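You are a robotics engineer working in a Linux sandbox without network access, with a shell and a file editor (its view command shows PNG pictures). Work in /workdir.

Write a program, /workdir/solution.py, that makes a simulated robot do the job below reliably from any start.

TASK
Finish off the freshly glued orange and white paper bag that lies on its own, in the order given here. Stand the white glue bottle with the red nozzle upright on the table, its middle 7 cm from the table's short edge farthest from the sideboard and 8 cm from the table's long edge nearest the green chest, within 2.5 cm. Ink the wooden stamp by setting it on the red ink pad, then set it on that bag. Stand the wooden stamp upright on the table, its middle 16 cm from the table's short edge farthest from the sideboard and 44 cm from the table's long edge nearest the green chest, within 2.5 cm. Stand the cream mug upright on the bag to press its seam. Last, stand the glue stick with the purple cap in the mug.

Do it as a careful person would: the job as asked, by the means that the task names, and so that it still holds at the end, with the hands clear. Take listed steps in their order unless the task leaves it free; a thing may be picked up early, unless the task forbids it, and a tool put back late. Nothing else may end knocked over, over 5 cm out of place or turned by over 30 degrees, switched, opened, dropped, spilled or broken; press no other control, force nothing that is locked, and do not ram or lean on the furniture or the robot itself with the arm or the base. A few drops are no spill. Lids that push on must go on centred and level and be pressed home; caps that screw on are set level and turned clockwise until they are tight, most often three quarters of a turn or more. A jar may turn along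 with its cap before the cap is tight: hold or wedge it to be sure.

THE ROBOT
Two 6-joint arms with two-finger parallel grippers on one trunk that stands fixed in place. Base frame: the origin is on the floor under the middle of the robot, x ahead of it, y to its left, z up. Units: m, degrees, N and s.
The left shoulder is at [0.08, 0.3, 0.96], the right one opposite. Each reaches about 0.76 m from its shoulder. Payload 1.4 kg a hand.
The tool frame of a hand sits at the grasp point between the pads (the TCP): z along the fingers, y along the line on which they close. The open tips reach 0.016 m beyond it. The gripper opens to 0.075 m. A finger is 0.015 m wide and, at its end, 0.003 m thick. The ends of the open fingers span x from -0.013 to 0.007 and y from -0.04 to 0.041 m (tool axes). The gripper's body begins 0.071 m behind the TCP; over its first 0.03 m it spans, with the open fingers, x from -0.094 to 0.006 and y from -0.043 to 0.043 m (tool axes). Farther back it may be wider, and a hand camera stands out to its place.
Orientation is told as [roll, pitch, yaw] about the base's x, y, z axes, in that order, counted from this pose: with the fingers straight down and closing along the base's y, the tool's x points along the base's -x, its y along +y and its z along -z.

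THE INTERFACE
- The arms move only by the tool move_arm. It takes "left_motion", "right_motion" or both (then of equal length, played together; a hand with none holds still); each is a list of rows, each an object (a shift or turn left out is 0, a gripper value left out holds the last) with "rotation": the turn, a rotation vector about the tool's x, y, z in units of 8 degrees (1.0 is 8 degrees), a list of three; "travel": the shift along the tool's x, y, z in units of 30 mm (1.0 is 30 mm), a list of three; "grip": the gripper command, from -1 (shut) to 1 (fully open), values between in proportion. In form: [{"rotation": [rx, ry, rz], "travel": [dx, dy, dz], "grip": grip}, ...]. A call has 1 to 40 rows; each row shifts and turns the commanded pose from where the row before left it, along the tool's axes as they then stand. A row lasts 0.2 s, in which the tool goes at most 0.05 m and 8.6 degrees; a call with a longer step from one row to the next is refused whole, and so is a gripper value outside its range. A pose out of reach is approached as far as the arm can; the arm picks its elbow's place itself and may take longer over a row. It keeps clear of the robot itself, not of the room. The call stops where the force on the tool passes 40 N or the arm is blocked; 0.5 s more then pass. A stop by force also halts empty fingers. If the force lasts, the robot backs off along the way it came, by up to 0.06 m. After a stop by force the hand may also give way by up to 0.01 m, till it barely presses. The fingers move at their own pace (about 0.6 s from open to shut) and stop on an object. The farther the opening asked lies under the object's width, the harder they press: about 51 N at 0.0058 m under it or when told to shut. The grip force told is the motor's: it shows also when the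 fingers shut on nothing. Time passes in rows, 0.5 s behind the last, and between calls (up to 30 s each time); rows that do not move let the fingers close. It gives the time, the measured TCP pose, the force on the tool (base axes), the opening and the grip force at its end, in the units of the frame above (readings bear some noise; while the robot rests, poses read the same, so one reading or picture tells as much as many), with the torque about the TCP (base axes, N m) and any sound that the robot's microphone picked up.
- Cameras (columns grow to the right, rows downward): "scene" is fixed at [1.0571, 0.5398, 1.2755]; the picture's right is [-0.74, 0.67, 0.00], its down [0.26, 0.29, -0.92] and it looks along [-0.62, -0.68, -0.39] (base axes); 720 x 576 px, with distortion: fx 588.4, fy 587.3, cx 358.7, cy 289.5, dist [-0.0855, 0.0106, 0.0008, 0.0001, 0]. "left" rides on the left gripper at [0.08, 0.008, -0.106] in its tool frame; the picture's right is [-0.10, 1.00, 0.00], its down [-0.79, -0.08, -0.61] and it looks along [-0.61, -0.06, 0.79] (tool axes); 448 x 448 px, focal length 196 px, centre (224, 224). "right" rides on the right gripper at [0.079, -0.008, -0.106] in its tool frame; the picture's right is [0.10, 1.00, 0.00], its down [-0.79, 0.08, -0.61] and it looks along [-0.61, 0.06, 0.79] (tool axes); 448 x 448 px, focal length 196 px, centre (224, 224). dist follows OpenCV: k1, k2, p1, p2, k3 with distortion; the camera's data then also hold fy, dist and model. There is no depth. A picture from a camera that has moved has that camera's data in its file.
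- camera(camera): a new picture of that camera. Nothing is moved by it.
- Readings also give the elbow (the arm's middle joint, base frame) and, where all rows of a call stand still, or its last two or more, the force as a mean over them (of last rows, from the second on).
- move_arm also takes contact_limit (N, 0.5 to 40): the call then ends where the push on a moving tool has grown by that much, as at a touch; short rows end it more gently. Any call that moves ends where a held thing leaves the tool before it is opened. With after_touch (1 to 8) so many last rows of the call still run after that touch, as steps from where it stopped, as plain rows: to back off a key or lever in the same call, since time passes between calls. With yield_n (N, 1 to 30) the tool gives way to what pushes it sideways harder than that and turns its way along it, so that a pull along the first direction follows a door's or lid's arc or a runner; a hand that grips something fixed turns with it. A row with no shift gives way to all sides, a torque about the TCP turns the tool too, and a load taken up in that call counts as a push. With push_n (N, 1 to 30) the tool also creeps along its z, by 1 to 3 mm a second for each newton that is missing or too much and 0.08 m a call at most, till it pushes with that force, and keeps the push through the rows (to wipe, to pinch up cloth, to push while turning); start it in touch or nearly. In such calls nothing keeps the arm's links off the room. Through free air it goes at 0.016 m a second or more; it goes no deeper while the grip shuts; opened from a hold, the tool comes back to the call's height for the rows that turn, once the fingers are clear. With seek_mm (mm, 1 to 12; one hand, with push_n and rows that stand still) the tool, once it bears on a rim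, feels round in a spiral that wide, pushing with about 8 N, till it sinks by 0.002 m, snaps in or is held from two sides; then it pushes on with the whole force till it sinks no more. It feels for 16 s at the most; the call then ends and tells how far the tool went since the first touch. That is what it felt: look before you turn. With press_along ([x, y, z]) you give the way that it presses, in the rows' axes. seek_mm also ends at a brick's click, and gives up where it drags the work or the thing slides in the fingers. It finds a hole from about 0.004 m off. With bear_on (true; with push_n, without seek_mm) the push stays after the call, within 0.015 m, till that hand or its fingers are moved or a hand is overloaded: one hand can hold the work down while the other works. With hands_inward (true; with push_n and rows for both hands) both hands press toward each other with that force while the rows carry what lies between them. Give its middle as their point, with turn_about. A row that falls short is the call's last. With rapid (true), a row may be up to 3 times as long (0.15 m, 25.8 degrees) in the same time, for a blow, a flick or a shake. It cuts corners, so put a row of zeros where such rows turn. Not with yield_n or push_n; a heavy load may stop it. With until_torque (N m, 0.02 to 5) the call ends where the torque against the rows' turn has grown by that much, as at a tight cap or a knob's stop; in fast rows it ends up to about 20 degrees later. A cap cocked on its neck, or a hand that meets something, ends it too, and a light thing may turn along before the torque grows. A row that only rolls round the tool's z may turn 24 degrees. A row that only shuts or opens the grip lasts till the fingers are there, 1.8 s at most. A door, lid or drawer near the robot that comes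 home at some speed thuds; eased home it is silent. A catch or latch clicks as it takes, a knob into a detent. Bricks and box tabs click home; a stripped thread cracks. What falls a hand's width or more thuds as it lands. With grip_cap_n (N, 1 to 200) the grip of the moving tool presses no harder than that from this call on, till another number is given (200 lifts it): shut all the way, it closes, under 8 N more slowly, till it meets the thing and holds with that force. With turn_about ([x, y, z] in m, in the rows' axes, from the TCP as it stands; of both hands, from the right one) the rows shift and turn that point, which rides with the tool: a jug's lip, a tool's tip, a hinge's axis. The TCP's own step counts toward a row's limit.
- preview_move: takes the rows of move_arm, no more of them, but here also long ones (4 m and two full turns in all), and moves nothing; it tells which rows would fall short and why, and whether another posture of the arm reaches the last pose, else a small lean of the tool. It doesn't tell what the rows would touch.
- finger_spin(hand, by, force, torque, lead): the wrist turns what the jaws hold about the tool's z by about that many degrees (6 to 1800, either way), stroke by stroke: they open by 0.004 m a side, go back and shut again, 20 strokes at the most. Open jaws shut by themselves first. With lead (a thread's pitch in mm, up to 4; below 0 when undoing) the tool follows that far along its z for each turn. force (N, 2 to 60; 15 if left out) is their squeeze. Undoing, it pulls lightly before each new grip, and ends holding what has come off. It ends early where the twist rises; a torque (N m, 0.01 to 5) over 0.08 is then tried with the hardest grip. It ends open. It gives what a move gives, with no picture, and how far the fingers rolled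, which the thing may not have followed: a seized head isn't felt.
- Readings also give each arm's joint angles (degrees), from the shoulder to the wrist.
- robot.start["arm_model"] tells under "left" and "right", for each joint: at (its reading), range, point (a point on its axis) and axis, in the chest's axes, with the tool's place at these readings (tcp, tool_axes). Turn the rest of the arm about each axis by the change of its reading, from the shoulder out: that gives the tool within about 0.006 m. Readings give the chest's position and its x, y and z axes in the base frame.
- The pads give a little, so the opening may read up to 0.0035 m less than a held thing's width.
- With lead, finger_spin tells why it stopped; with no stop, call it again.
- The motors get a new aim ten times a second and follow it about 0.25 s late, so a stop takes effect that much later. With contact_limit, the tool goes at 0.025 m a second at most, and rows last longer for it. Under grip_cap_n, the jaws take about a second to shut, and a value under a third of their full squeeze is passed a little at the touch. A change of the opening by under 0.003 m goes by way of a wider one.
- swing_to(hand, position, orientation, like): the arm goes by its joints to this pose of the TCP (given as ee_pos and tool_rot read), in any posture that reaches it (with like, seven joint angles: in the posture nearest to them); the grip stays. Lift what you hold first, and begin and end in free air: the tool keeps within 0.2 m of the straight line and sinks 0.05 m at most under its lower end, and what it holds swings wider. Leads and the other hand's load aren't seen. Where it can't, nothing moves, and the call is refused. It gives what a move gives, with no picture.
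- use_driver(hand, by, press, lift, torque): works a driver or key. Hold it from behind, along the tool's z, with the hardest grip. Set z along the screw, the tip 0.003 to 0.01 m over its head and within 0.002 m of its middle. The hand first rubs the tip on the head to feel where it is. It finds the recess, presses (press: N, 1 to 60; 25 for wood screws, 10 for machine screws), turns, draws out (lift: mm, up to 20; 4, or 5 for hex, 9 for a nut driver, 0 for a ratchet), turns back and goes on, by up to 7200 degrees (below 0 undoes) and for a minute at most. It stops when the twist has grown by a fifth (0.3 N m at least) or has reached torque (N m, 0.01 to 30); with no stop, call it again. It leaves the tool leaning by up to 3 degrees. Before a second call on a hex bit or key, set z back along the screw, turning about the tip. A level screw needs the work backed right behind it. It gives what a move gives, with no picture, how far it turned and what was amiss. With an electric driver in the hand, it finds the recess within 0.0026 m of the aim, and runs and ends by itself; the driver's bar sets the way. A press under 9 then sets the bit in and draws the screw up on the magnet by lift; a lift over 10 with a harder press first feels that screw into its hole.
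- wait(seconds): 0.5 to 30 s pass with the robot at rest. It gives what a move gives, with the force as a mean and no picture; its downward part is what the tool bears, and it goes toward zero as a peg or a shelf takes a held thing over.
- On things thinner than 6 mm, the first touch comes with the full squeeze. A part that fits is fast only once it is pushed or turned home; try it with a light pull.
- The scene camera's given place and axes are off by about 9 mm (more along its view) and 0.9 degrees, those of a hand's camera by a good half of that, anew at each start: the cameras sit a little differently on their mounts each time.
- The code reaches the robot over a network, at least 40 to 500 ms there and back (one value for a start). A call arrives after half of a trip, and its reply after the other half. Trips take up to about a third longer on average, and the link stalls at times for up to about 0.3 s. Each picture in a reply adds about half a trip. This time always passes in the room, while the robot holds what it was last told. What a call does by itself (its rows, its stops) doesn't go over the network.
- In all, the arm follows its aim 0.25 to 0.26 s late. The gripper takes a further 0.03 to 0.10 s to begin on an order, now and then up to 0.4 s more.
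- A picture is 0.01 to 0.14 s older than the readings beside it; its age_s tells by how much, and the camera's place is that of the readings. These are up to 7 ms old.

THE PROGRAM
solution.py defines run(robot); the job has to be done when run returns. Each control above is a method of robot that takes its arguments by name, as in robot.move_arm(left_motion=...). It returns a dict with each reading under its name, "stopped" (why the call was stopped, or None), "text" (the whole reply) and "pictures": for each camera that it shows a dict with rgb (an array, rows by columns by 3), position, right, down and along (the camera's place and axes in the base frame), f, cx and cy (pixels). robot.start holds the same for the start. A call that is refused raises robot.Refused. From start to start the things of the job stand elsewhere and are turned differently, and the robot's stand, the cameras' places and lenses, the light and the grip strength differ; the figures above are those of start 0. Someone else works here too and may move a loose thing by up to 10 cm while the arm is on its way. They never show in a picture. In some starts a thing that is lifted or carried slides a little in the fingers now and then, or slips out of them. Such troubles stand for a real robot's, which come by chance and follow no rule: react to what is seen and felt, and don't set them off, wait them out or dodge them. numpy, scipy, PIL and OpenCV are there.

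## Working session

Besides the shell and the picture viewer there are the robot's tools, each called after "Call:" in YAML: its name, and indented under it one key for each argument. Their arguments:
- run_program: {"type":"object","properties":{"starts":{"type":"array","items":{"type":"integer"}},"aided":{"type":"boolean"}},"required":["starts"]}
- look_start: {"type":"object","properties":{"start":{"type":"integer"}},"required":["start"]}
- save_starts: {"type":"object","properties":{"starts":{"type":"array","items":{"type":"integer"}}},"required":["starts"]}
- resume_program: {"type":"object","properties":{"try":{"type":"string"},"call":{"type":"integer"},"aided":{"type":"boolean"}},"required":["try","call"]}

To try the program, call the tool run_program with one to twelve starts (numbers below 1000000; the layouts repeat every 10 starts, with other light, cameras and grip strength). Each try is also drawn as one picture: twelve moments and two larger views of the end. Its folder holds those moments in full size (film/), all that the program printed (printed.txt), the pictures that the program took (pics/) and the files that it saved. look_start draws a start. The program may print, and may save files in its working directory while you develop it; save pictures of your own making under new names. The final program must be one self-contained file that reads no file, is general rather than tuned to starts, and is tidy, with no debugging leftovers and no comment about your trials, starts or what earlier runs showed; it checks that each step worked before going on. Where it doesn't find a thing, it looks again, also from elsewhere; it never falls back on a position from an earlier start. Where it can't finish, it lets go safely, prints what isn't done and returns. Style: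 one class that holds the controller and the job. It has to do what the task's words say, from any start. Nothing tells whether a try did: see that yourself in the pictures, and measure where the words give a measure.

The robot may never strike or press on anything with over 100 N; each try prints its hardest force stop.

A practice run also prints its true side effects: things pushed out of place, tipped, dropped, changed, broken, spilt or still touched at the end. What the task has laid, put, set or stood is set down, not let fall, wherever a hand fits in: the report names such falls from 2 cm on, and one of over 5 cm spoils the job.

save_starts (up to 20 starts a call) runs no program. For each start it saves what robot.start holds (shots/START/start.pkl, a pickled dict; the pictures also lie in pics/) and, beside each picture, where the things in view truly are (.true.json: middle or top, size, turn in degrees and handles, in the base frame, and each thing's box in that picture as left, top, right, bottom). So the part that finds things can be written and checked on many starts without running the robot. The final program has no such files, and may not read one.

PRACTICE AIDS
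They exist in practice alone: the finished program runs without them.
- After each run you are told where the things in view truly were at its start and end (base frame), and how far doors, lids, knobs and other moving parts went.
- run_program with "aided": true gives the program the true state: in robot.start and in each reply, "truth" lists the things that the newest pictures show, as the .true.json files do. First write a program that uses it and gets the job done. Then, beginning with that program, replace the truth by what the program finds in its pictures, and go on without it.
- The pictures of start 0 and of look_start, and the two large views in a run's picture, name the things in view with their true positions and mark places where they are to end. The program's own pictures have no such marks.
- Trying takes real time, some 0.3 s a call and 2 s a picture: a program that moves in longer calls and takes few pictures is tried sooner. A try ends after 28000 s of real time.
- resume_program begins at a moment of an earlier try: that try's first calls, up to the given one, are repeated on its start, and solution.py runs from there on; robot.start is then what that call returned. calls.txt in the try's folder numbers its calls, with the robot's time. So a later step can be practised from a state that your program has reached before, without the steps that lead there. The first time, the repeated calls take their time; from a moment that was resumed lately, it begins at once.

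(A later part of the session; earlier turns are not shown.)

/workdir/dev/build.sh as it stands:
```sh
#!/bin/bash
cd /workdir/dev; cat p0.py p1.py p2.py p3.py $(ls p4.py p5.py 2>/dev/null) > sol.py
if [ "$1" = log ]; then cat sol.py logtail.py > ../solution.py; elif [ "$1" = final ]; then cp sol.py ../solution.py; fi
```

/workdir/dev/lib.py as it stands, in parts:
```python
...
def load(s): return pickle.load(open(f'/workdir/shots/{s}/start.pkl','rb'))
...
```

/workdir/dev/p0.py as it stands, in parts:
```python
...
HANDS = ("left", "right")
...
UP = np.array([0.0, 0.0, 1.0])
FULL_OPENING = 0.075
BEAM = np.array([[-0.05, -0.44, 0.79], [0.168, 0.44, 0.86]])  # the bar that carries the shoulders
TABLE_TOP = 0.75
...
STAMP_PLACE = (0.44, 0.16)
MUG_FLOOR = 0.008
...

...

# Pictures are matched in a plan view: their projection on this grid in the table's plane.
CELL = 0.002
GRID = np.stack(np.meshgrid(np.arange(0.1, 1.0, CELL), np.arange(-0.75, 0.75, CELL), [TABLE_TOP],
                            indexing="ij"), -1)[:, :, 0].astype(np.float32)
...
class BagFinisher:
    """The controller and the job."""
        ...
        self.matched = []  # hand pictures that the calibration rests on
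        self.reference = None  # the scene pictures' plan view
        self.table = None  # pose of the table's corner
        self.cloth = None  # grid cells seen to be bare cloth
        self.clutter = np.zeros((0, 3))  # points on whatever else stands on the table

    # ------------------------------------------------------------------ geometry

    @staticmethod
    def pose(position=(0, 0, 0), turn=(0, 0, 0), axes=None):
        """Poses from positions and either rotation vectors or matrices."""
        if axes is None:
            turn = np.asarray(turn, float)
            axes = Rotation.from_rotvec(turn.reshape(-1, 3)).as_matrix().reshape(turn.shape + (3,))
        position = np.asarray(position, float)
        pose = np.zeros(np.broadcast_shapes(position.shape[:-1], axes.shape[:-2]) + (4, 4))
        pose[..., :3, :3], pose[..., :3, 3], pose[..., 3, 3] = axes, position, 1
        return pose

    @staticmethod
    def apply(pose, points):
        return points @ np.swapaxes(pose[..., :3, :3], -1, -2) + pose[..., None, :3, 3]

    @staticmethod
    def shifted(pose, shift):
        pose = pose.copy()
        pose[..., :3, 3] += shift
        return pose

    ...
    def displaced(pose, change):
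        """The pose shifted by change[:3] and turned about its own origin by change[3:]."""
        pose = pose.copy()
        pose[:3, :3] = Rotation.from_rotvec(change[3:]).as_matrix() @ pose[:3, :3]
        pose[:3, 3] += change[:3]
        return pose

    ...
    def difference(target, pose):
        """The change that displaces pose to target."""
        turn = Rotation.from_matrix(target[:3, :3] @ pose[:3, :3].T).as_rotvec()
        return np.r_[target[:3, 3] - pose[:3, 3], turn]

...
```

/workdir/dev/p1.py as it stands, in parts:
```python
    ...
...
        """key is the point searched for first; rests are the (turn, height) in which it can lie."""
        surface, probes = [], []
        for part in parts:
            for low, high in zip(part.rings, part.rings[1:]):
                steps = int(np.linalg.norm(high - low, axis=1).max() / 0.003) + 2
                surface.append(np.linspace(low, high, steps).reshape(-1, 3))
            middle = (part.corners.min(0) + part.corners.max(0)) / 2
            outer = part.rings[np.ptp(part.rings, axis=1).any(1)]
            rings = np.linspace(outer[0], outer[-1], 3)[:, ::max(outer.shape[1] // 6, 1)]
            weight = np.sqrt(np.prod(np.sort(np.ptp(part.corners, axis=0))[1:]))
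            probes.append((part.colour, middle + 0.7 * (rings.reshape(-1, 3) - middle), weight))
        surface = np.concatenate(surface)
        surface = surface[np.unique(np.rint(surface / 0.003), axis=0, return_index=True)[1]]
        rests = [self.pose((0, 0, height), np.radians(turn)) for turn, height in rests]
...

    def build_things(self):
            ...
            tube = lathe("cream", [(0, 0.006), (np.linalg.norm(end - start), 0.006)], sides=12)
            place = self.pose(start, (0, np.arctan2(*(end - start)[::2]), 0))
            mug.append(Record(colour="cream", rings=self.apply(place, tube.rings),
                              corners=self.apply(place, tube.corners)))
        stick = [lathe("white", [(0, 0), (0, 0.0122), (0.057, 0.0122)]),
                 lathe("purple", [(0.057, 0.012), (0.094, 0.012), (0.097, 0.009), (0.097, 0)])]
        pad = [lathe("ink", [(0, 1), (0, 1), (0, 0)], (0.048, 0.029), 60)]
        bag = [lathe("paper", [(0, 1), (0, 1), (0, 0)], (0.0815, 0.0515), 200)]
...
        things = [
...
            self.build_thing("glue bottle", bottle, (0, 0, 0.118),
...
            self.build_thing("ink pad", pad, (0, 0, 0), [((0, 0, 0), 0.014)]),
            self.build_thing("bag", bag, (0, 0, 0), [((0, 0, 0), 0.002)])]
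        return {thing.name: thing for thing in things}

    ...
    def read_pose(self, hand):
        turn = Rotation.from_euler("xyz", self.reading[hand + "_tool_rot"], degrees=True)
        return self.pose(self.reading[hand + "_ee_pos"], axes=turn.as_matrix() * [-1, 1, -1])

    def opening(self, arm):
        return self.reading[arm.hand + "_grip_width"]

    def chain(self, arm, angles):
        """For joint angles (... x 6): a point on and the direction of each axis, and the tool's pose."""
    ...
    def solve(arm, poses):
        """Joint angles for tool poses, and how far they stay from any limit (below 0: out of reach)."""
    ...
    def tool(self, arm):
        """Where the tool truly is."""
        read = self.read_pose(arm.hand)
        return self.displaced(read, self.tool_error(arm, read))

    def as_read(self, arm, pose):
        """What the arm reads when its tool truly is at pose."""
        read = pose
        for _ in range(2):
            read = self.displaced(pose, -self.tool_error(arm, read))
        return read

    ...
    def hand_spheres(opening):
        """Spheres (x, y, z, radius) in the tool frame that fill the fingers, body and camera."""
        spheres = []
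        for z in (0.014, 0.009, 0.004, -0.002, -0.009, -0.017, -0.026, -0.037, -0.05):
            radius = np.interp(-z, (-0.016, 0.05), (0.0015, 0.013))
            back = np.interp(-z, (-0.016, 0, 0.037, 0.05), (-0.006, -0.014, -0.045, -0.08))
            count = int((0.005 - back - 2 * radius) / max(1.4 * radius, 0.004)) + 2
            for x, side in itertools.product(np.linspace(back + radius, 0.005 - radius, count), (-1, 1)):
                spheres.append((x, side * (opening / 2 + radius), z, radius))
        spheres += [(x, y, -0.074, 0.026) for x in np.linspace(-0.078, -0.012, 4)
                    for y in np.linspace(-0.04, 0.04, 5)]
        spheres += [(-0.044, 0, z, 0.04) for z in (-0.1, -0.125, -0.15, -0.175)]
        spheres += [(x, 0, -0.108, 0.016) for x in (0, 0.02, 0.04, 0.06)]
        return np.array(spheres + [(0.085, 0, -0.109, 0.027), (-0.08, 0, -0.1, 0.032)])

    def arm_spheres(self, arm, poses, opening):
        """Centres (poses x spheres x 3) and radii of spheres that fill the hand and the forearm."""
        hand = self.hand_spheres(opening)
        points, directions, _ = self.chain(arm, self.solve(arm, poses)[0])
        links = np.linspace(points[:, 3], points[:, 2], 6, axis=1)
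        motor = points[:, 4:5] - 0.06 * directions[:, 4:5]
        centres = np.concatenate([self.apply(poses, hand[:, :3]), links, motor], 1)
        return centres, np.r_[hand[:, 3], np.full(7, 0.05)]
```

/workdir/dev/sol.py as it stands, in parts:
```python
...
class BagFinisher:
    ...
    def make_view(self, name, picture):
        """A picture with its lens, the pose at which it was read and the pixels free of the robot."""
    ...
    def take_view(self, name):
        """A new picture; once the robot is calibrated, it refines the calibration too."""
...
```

```bash
cd /workdir/dev; ls; cat > p4.py <<'E'

    # ------------------------------------------------------------------ planning

    def line(self, start, end, step=0.012, turn=0.1):
        """Evenly spaced poses after start, up to end."""
        change = self.difference(end, start)
        count = int(max(np.linalg.norm(change[:3]) / step, np.linalg.norm(change[3:]) / turn)) + 1
        shares = np.arange(1, count + 1)[:, None] / count
        turns = self.pose(turn=shares * change[3:])[:, :3, :3]
        return self.pose(start[:3, 3] + shares * change[:3], axes=turns @ start[:3, :3])

    def swing(self, arm, start, end):
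        """The poses after start, up to end, through which the tool goes if all joints turn evenly."""
        first, last = self.solve(arm, np.array([start, end]))[0]
        count = int(np.abs(last - first).max() / 0.05) + 2
        return np.concatenate([self.chain(arm, np.linspace(first, last, count + 1)[1:-1])[2], [end]])

    def obstacles(self, *spared):
        """A search tree of points on all that stands on the table, except the spared things."""
        points = [self.apply(thing.pose, thing.surface) for thing in self.things.values()
                  if thing.pose is not None and not thing.held and thing.name not in spared]
        return cKDTree(np.concatenate(points + [self.clutter, [BEAM[0]]]))

    @staticmethod
    def distance(tree, points):
        return np.minimum(tree.query(points, distance_upper_bound=0.09)[0], 0.09)

    def clearance(self, arm, poses, opening, obstacles, thing=None, places=None):
        """How far hand and forearm keep from the table, the beam, the obstacles and the thing at its places."""
        centres, radii = self.arm_spheres(arm, poses, opening)
        beam = np.linalg.norm(centres - np.clip(centres, *BEAM), axis=-1)
        gaps = np.minimum(np.minimum(centres[..., 2] - TABLE_TOP, beam), self.distance(obstacles, centres))
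        if thing:
            gaps = np.minimum(gaps, self.distance(thing.tree, self.apply(np.linalg.inv(places), centres)))
        return (gaps - radii).min(-1)

    def risk(self, arm, poses, clearance):
        """The cost of tool poses that come near an obstacle or the arm's limits; infinite if they touch."""
        slack = self.solve(arm, poses)[1]
        cost = 2.5 * np.exp(-np.maximum(clearance, 0) / 0.005) + 2 * np.exp(-np.maximum(slack, 0) / 0.1)
        return np.where((clearance > 0) & (slack > 0.035), cost, np.inf)

    def access(self, arm, poses, opening, obstacles, thing, places):
        """For tool poses at a thing: the cost of getting the open hand in or out, and the shift that frees it."""
        cost, shifts = np.full(len(poses), np.inf), np.zeros((len(poses), 3))
        places = np.broadcast_to(places, poses.shape)

        def risk(chosen, shift):
            tools = self.shifted(poses[chosen], shift)
            return self.risk(arm, tools, self.clearance(arm, tools, opening, obstacles, thing, places[chosen]))

        chosen = np.flatnonzero(self.solve(arm, poses)[1] > 0.035)
        inmost = risk(chosen, 0)
        chosen, inmost = chosen[np.isfinite(inmost)], inmost[np.isfinite(inmost)]
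        for upward in (0.3, 0, 1, 9):
            way = upward * UP - poses[chosen, :3, 2]
            way *= STANDOFF / np.linalg.norm(way, axis=1, keepdims=True)
            worst = np.max([inmost] + [risk(chosen, share * way) for share in (0.15, 0.35, 0.6, 1)], 0)
            total = (inmost + worst) / 2
            better = total < cost[chosen] - 0.05
            cost[chosen[better]], shifts[chosen[better]] = total[better], way[better]
            chosen, inmost = chosen[cost[chosen] > inmost + 0.1], inmost[cost[chosen] > inmost + 0.1]
        return cost, shifts

    def grasps(self, thing, hold):
        """Tool poses in the thing's frame that pinch it at this hold with level jaws, and their costs."""
        up = thing.pose[2, :3]
        first = np.arctan2(up[1], up[0]) if hold.step < np.pi / 2 and up[2] < 0.9 else hold.first
        azimuth, lean, back = (grid.ravel() for grid in np.meshgrid(
            first + np.arange(0, 2 * np.pi - 0.01, hold.step), np.radians(hold.leans), hold.backs))
        jaws = np.c_[-np.sin(azimuth), np.cos(azimuth), 0 * azimuth]
        fingers = np.sin(lean)[:, None] * np.cross(jaws, UP) - np.cos(lean)[:, None] * UP
        points = hold.height * UP + hold.radius * jaws - back[:, None] * fingers
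        grasps = np.concatenate([self.pose(points, axes=np.stack([np.cross(side, fingers), side, fingers], -1))
                                 for side in (jaws, -jaws)[:1 + (hold.radius > 0)]])
        costs = np.resize(hold.cost + 40 * back + 0.8 * lean ** 2, len(grasps))
        usable = (np.abs(grasps[:, :3, 1] @ up) < 0.22) & (grasps[:, :3, 2] @ up < -0.3)
        return grasps[usable], costs[usable]

    def picks(self, thing):
        """The ways to pick the thing up where it is, cheapest first."""
        obstacles, found = self.obstacles(thing.name), []
        for hold in thing.holds:
            grasps, costs = self.grasps(thing, hold)
            for arm in self.arms.values():
                access, shifts = self.access(arm, thing.pose @ grasps, hold.opening, obstacles, thing, thing.pose)
                found += [Record(arm=arm, hold=hold, grasp=grasp, cost=cost, shift=shift)
                          for grasp, cost, shift in zip(grasps, costs + access, shifts) if np.isfinite(cost)]
        return sorted(found, key=lambda pick: pick.cost)

    def load_clearance(self, thing, places, obstacles):
        """How far the thing at these places keeps from the obstacles."""
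        return self.distance(obstacles, self.apply(places, thing.surface[::len(thing.surface) // 200 + 1])).min(-1)

    def placings(self, thing, pick, start, goal):
        """The ways to set the thing down with this grasp, cheapest first; it is picked up at start."""
        arm, tools = pick.arm, goal.poses @ pick.grasp
        costs, shifts = self.access(arm, tools, pick.hold.width + goal.release, goal.obstacles, thing, goal.poses)
        joints = self.solve(arm, tools)[0] - self.solve(arm, start @ pick.grasp)[0]
        costs += goal.costs + 0.08 * np.linalg.norm(joints, axis=1) + 0.5 * (1 + tools[:, 2, 2])
        return [Record(pose=goal.poses[i], shift=shifts[i], cost=costs[i])
                for i in np.argsort(costs) if np.isfinite(costs[i])]

    def route(self, arm, start, end, opening, thing=None, grasp=None):
        """A free path of tool poses from start to end, kept low if it carries a thing; None if there is none."""
        obstacles, best = self.obstacles(*[thing.name] if thing else []), (np.inf, None)
        across = np.cross(UP, end[:3, 3] - start[:3, 3])
        across /= np.linalg.norm(across) + 1e-9
        for rise, aside in itertools.product((0, 0.03, 0.07, 0.12), (0, 0.05, -0.05, 0.11, -0.11)):
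            detour = 8 * rise + 3 * abs(aside)
            for by_joints in (False, True):
                if detour + 0.2 * by_joints >= best[0]:
                    continue
                stops = [start, self.shifted(start, rise * UP), self.shifted(end, rise * UP), end]
                across_path = self.swing(arm, *stops[1:3]) if by_joints else self.line(*stops[1:3])
                bulge = np.sin(np.linspace(0, np.pi, len(across_path) + 1)[1:, None]) * aside * across
                path = np.concatenate([self.line(*stops[:2]), self.shifted(across_path, bulge), self.line(*stops[2:])])
                angles = self.solve(arm, np.concatenate([[start], path]))[0]
                if np.abs(np.diff(angles, axis=0)).max() > 0.35:
                    continue
                gaps = self.clearance(arm, path, opening, obstacles)
                if thing:
                    places = path @ np.linalg.inv(grasp)
                    lowest = self.apply(places, thing.surface[::7])[..., 2].min(-1)
                    gaps = np.min([gaps, self.load_clearance(thing, places, obstacles), lowest - TABLE_TOP], 0)
                ends = np.minimum(*(np.linalg.norm(path[:, :3, 3] - pose[:3, 3], axis=1) for pose in (start, end)))
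                risks = self.risk(arm, path, gaps * np.interp(ends, (0.02, 0.06), (0.6, 0.3)))
                cost = detour + 0.2 * by_joints + risks[ends > 0.005].max(initial=0)
                if cost < best[0]:
                    best = cost, path
        return best[1]

    def carry_route(self, thing, pick, start, end, goal):
        """The path from the tool pose start to the pose over the thing's place end."""
        over = self.shifted(end @ pick.grasp, goal.hover * UP)
        return self.route(pick.arm, start, over, pick.hold.width, thing, pick.grasp)

    def plan(self, thing, goal):
        """The cheapest pick that lets the same hand set the thing on the goal, or None."""
        options = []
        for pick in self.picks(thing):
            if len(options) >= 5 and pick.cost + 0.4 > sorted(option[0] for option in options)[0]:
                break
            options += [(pick.cost + placing.cost, pick, placing)
                        for placing in self.placings(thing, pick, thing.pose, goal)[:2]]
        for cost, pick, placing in sorted(options, key=lambda option: option[0])[:40]:
            lifted = self.shifted(thing.pose @ pick.grasp, LIFT * UP)
            if self.carry_route(thing, pick, lifted, placing.pose, goal) is not None:
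                pick.cost, pick.placing = cost, placing
                return pick
        return None

    def make_goal(self, thing, point, turns=None, costs=0, support=None, rest=0, hover=0.035, release=0.03):
        """Poses that rest the thing with its middle over point, in each of the turns about the vertical.

        hover is the height at which the thing is brought there; release is how far the jaws then open.
        """
        turns = np.radians(np.arange(0, 360, 15)) if turns is None else turns
        poses = self.pose(turn=turns[:, None] * UP) @ thing.rests[rest]
        if rest:
            poses = self.shifted(poses, -self.apply(poses, thing.middle)[:, 0] * (1, 1, 0))
        poses = self.shifted(poses, point)
        room = self.load_clearance(thing, poses, self.obstacles(thing.name, support))
        return Record(poses=poses, costs=costs + 3 * np.exp(-room / 0.006), point=point, support=support,
                      hover=hover, release=release, obstacles=self.obstacles(thing.name))

    def free_spots(self, thing):
        """Points of bare cloth with room for the thing, the roomiest and handiest first."""
        room = cv2.distanceTransform(np.uint8(self.cloth), cv2.DIST_L2, 5)[::10, ::10] * CELL
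        spots = GRID[::10, ::10].astype(float)
        room = np.minimum(room, self.distance(self.obstacles(thing.name), spots + 0.02 * UP))
        room = np.minimum(room, self.apply(np.linalg.inv(self.table), spots)[..., :2].min(-1))
        reach = np.min([np.linalg.norm(spots[..., :2] - arm.base[:2], axis=-1) for arm in self.arms.values()], 0)
        merit = np.minimum(room, 0.06) - 0.15 * np.abs(reach - 0.42)
        chosen = []
        for spot in spots[room > 0.03][np.argsort(-merit[room > 0.03])]:
            if len(chosen) < 6 and all(np.linalg.norm(spot - other) > 0.07 for other in chosen):
                chosen.append(spot)
        return chosen

    def plan_relay(self, thing, goal):
        """A pick and a place on bare cloth from which the thing can be taken on to the goal."""
        start = thing.pose
        lying = int(np.argmax([abs(rest[2, :3] @ start[2, :3]) for rest in thing.rests]))
        for rest, spot in itertools.product(sorted({0, lying}), self.free_spots(thing)):
            for turns in np.radians(np.arange(0, 360, 15)).reshape(4, -1):
                relay = self.make_goal(thing, spot, turns, rest=rest)
                pick = self.plan(thing, relay)
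                if pick:
                    thing.pose = pick.placing.pose
                    onward, thing.pose = self.plan(thing, goal), start
                    if onward:
                        return pick, relay
        raise RuntimeError(f"I see no way to get the {thing.name} to its place")

    def viewpoint(self, arm, target, eye):
        """A reachable tool pose, high over the table, whose camera sees target from near eye; and its cost."""
        eyes = eye + 0.03 * self.random.normal(size=(1500, 3))
        sight = (target - eyes) / np.linalg.norm(target - eyes, axis=1, keepdims=True)
        right = np.cross(sight, self.random.normal(size=eyes.shape))
        right /= np.linalg.norm(right, axis=1, keepdims=True)
        cameras = self.pose(eyes, axes=np.stack([right, np.cross(sight, right), sight], -1))
        tools = cameras @ self.pose(turn=(-0.33, 0, 0)) @ np.linalg.inv(arm.mount)
        angles, slack = self.solve(arm, tools)
        cost = 12 * np.linalg.norm(eyes - eye, axis=1) + 0.25 * np.abs(angles[:, 5]) + 0.5 * (1 + tools[:, 2, 2])
        cost[(slack < 0.15) | (tools[:, 2, 3] < TABLE_TOP + 0.17)] = np.inf
        return tools[cost.argmin()], cost.min()
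E
python - <<'E'
import re
s=open('/workdir/dev/p0.py').read()
s=s.replace('MUG_FLOOR = 0.008\n','''MUG_FLOOR = 0.008
STANDOFF = 0.085  # the open hand comes from and leaves to this far from a grasp
LIFT = 0.035  # a thing is first lifted this far
''')
open('/workdir/dev/p0.py','w').write(s)
s=open('/workdir/dev/p1.py').read()
s=s.replace('''    def build_thing(self, name, parts, key, rests):
        """key is the point searched for first; rests are the (turn, height) in which it can lie."""''','''    @staticmethod
    def hold(height, width, opening, force, leans, radius=0, first=0, step=15, backs=(0,), cost=0):
        """A place to pinch a thing; first and step give the fingers' azimuths, backs how far they stop short."""
        return Record(height=height, width=width, opening=opening, force=force, leans=leans, radius=radius,
                      first=np.radians(first), step=np.radians(step), backs=backs, cost=cost)

    def build_thing(self, name, parts, key, rests, holds=()):
        """key is the point searched for first; rests are the (turn, height) in which it can lie."""''')
s=s.replace('''        return Record(name=name, parts=parts, surface=surface, probes=probes, key=np.array(key),
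                      middle=(surface.min(0) + surface.max(0)) / 2, rests=rests, pose=None, held=False)''','''        return Record(name=name, parts=parts, surface=surface, tree=cKDTree(surface), probes=probes,
                      key=np.array(key), middle=(surface.min(0) + surface.max(0)) / 2, rests=rests,
                      holds=holds, pose=None, held=False)''')
a=s.index('        things = [\n'); b=s.index('        return {thing.name')
s=s[:a]+'''        leans = np.arange(-64, 65, 8)
        bottle_holds = [self.hold(height, width, FULL_OPENING, 25, np.arange(-70, 71, 5), first=first, step=180,
                                  backs=(0.002, 0.006, 0.009), cost=8 * abs(height - 0.05))
                        for height in (0.048, 0.062) for first, width in ((90, 0.053), (0, 0.03))]
        things = [
            self.build_thing("glue stick", stick, (0, 0, 0.078), [upright, ((90, 0, 0), 0.012)],
                             [self.hold(0.084, 0.024, 0.06, 25, leans, backs=(0.004, 0.009))]),
            self.build_thing("glue bottle", bottle, (0, 0, 0.118),
                             [upright, ((90, 0, 0), 0.015), ((0, 90, 0), 0.0265)], bottle_holds),
            self.build_thing("stamp", stamp, (0, 0, 0.06), [upright, ((87, 0, 0), 0.013), ((0, 104, 0), 0.032)],
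                             [self.hold(0.063, 0.032, 0.068, 40, leans, backs=(-0.002, 0.005))]),
            self.build_thing("mug", mug, (0, 0, 0.06), [upright, ((90, 0, 0), 0.039)],
                             [self.hold(0.082, 0.006, 0.036, 200, leans, radius=0.0367)]),
            self.build_thing("ink pad", pad, (0, 0, 0), [((0, 0, 0), 0.014)]),
            self.build_thing("bag", bag, (0, 0, 0), [((0, 0, 0), 0.002)])]
'''+s[b:]
s=s.replace('''        spheres += [(x, y, -0.074, 0.022) for''','''        spheres += [(x, y, -0.074, 0.026) for''').replace('(-0.044, 0, z, 0.036)','(-0.044, 0, z, 0.04)').replace('(x, 0, -0.108, 0.012)','(x, 0, -0.108, 0.016)').replace('(0.085, 0, -0.109, 0.023), (-0.08, 0, -0.1, 0.028)','(0.085, 0, -0.109, 0.027), (-0.08, 0, -0.1, 0.032)').replace('np.full(7, 0.047)','np.full(7, 0.05)')
open('/workdir/dev/p1.py','w').write(s)
E
cat > p5.py <<'E'

    # ------------------------------------------------------------------ moving

    def send(self, arm, rows, **options):
        """Plays the rows; False if the robot stopped them, which puts its aim where the tool is."""
        for first in range(0, len(rows), 40):
            self.reading.update(self.robot.move_arm(**{arm.hand + "_motion": rows[first:first + 40]}, **options))
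            if self.reading["stopped"]:
                arm.command = self.read_pose(arm.hand)
                return False
        return True

    def steer(self, arm, commands, pace, **options):
        """Leads the arm's aim through these poses, by up to pace a row."""
        rows, last = [], None
        commands = np.concatenate([self.line(*pair, pace / 3, 0.04) for pair in zip([arm.command, *commands], commands)])
        for command in commands:
            change = self.difference(command, arm.command)
            if np.linalg.norm(change[:3]) > pace or np.linalg.norm(change[3:]) > 0.13:
                rows.append(self.row(arm, last))
            last = command
        return self.send(arm, rows + [self.row(arm, last)], **options)

    def row(self, arm, command):
        step, arm.command = np.linalg.inv(arm.command) @ command, command
        return {"travel": (step[:3, 3] / 0.03).tolist(),
                "rotation": (Rotation.from_matrix(step[:3, :3]).as_rotvec(degrees=True) / 8).tolist()}

    def follow(self, arm, path, pace=0.03, **options):
        """Moves the true tool along the path; the lead that the aim has over the tool fades on the way."""
        lead = self.difference(arm.command, self.read_pose(arm.hand))
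        gone = np.linalg.norm(path[:, :3, 3] - self.tool(arm)[:3, 3], axis=1)
        commands = [self.displaced(self.as_read(arm, pose), lead * np.exp(-way / 0.15)) for pose, way in zip(path, gone)]
        return self.steer(arm, commands, pace, **options)

    def settle(self, arm, pose, tolerance=0.0015):
        """Corrects the aim until the soft joints have brought the tool to pose."""
        for _ in range(5):
            error = self.difference(pose, self.tool(arm))
            if np.linalg.norm(error[:3]) < tolerance and np.linalg.norm(error[3:]) < 12 * tolerance:
                break
            if not self.steer(arm, [self.displaced(arm.command, 0.8 * error)], 0.01):
                return False
        return True

    def set_jaws(self, arm, opening, **options):
        self.send(arm, [{"grip": float(np.clip(2 * opening / FULL_OPENING - 1, -1, 1))}, {}], **options)

    def travel(self, arm, pose):
        """Takes the empty hand to pose by a free path."""
        path = self.route(arm, self.tool(arm), pose, self.opening(arm))
        return path is not None and self.follow(arm, path, 0.04)

    def park(self, arm):
        side = np.sign(arm.base[1])
        pose = self.pose((0.22, 0.48 * side, 1.03), (0, 0, 0.6 * side)) @ self.pose(turn=(0, np.pi, 0))
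        if np.linalg.norm(self.tool(arm)[:3, 3] - pose[:3, 3]) > 0.04:
            self.travel(arm, pose)

    def other(self, arm):
        return self.arms[HANDS[1 - HANDS.index(arm.hand)]]

    # ------------------------------------------------------------------ looking

    def look_at(self, target, eye, arms=None):
        """A picture of target from near eye by the empty hand that gets there best; None if none does."""
        options = [(*self.viewpoint(arm, np.array(target), np.array(eye)), arm)
                   for arm in arms or self.arms.values() if arm.load is None]
        pose, cost, arm = min(options, key=lambda option: option[1])
        if np.isfinite(cost):
            if self.other(arm).load is None:
                self.park(self.other(arm))
            if self.travel(arm, pose):
                return self.take_view(arm.hand)
        return None

    def survey(self):
        """Looks over all that the arms reach, and calibrates on the pictures."""
        self.scenes = [self.make_view("scene", self.robot.start["pictures"]["scene"])]
        views = [self.make_view(hand, self.robot.start["pictures"][hand]) for hand in HANDS]
        for arm in self.arms.values():
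            side = np.array([1, np.sign(arm.base[1]), 1])
            for target, eye in SURVEY:
                views.append(self.look_at(side * (*target, TABLE_TOP), side * eye, [arm]))
        self.park(arm)
        self.take_view("scene")
        return [view for view in views if view]


def run(robot):
    BagFinisher(robot).survey()
E
python - <<'E'
s=open('/workdir/dev/p0.py').read()
s=s.replace('''
# Pictures are matched''','''
# The first looks, as (point on the table, camera's place) for the left arm; the right one mirrors them.
SURVEY = [((0.42, 0.27), (0.34, 0.3, 1.08)), ((0.66, 0.24), (0.46, 0.28, 1.06)),
          ((0.68, 0.0), (0.48, 0.13, 1.02)), ((0.42, 0.0), (0.38, 0.1, 1.06))]

# Pictures are matched''')
open('/workdir/dev/p0.py','w').write(s)
E
cat > logtail.py <<'E'


# ---- development logging (not part of the final program)
import pickle as _pickle, traceback as _traceback, time as _time
_run = run
class _Logged:
    def __init__(s, robot):
        s._r = robot; s.Refused = robot.Refused; s.log = []; s.notes = []
        s.start = {k: v for k, v in robot.start.items() if k != 'truth'}
        s._keep('start', {}, robot.start)
    def _keep(s, name, kw, r):
        d = {k: v for k, v in r.items() if k not in ('pictures', 'text')}
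        d['pictures'] = {c: dict(p) for c, p in (r.get('pictures') or {}).items()}
        d['call'] = name; d['args'] = kw; d['text'] = r.get('text', '')[:300] if r.get('stopped') or name == 'preview_move' else ''
        s.log.append(d)
    def __getattr__(s, name):
        def f(**kw):
            r = getattr(s._r, name)(**kw); s._keep(name, kw, r)
            return {k: v for k, v in r.items() if k != 'truth'}
        return f
def run(robot):
    R = _Logged(robot); t0 = _time.time()
    try:
        _run(R)
    except Exception:
        print(_traceback.format_exc()[-900:])
    _pickle.dump(R.log, open('log.pkl', 'wb'))
    print('calls', len(R.log), 'real', round(_time.time() - t0))
E
./build.sh log; cat > fake.py <<'E'
from off import *
class Fake:
    """kinematic stand-in: tool follows the command exactly"""
    Refused=Exception
    def __init__(s,start):
        s.start=start; s.r=dict(start); s.B=BagFinisher(Record(start=start)); s.P={h:s.B.read_pose(h) for h in HANDS}; s.n=0; s.trace=[]
    def move_arm(s,**kw):
        for h in HANDS:
            rows=kw.get(h+'_motion',[]); assert len(rows)<=40
            for row in rows:
                t=np.array(row.get('travel',[0,0,0]))*.03; r=np.radians(row.get('rotation',[0,0,0]))*8
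                assert np.linalg.norm(t)<=.05 and np.linalg.norm(r)<=np.radians(8.6),(t,r)
                s.P[h]=s.P[h]@s.B.pose(t,r); s.n+=1; s.trace.append((h,s.P[h],s.B.solve(s.B.arms[h],s.P[h])[1]))
                if 'grip' in row: s.r[h+'_grip_width']=.0375*(row['grip']+1)
            s.r[h+'_ee_pos']=s.P[h][:3,3]; s.r[h+'_tool_rot']=Rotation.from_matrix(s.P[h][:3,:3]*[-1,1,-1]).as_euler('xyz',degrees=True)
        s.r['stopped']=None
        return dict(s.r)
    def camera(s,camera):
        if camera in HANDS: print(camera,s.n,(s.r[camera+'_ee_pos']*100),s.r[camera+'_tool_rot'])
        return {'pictures':{camera:s.start['pictures'][camera]}}
if __name__=='__main__':
    for st in (0,2):
        F=Fake(load(st)); t=time.time(); run(F); print(time.time()-t,min(x[2] for x in F.trace),min(x[1][2,3] for x in F.trace)*100)
E
python fake.py
```

```text
a.png
b.png
build.sh
bundle.py
c.png
elev.py
explore_tail.py
kin.py
lib.py
mont.py
off.py
p0.py
p1.py
p2.py
p3.py
reg.py
sol.py
t1.py
left 3 [40.4 28.4 95.5] [-2.7  2.4 -6.2]
left 9 [53.5 23.8 97.8] [ 20.1 -11.8 -41.3]
left 15 [53.7  4.5 94.9] [ 32.6  -9.9 -77.2]
left 21 [39.1  1.6 94.4] [  8.9   1.6 -87.1]
right 40 [54.4 -4.3 93.6] [-32.1 -12.6  74.9]
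right 46 [38.4 -2.8 95.5] [-11.8   1.1  98.6]
0.6475892066955566 0.059978058034951376 91.52239012518065
left 9 [53.6 23.7 97.7] [ 20.3 -11.8 -41.3]
left 15 [53.7  4.4 94.9] [ 32.8  -9.9 -77.2]
left 21 [39.1  1.5 94.3] [  9.    1.6 -87.1]
right 37 [54.3 -4.4 93.6] [-32.  -12.6  74.8]
right 43 [38.4 -2.9 95.5] [-11.7   1.1  98.5]
0.713759183883667 0.04792033059715317 93.59623312823277
```

```bash
cd /workdir/dev; python - <<'E'
s=open('p4.py').read()
s=s.replace('''    def risk(self, arm, poses, clearance):''','''    def risk(self, arm, poses, clearance, least_slack=0.035):''').replace('(slack > 0.035), cost','(slack > least_slack), cost')
s=s.replace('np.interp(ends, (0.02, 0.06), (0.6, 0.3)))','np.interp(ends, (0.02, 0.06), (0.6, 0.3)), -0.01)')
open('p4.py','w').write(s)
s=open('p5.py').read()
s=s.replace('self.pose((0.22, 0.48 * side, 1.03), (0, 0, 0.6 * side)) @ self.pose(turn=(0, np.pi, 0))','self.pose((0.26, 0.5 * side, 1.02), (0, 0, 0.7 * side)) @ self.pose(turn=(0, np.pi - 0.3, 0))')
open('p5.py','w').write(s)
E
./build.sh log; python fake.py
```

```text
left 9 [40.4 28.4 95.5] [-2.7  2.4 -6.2]
left 15 [53.5 23.8 97.8] [ 20.1 -11.8 -41.3]
left 21 [53.7  4.5 94.9] [ 32.6  -9.9 -77.2]
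left 27 [39.1  1.6 94.4] [  8.9   1.6 -87.1]
right 57 [ 39.6 -26.1  96.6] [-6.1  3.5 31.6]
right 71 [ 54.7 -29.8  96.9] [ 28.    0.5 -45. ]
right 93 [54.4 -4.3 93.6] [-32.1 -12.6  74.9]
right 99 [38.4 -2.8 95.5] [-11.8   1.1  98.6]
0.44250035285949707 0.06061023746569094 91.52239012518065
left 4 [40.5 28.3 95.5] [-2.5  2.5 -6.3]
left 10 [53.6 23.7 97.7] [ 20.3 -11.8 -41.3]
left 16 [53.7  4.4 94.9] [ 32.8  -9.9 -77.2]
left 22 [39.1  1.5 94.3] [  9.    1.6 -87.1]
right 48 [ 39.5 -26.2  96.6] [-6.   3.5 31.6]
right 62 [ 54.7 -29.7  96.9] [ 28.1   0.5 -45. ]
right 84 [54.3 -4.4 93.6] [-32.  -12.6  74.8]
right 90 [38.4 -2.9 95.5] [-11.7   1.1  98.5]
0.4672515392303467 0.05353802277838238 93.59623312823277
```

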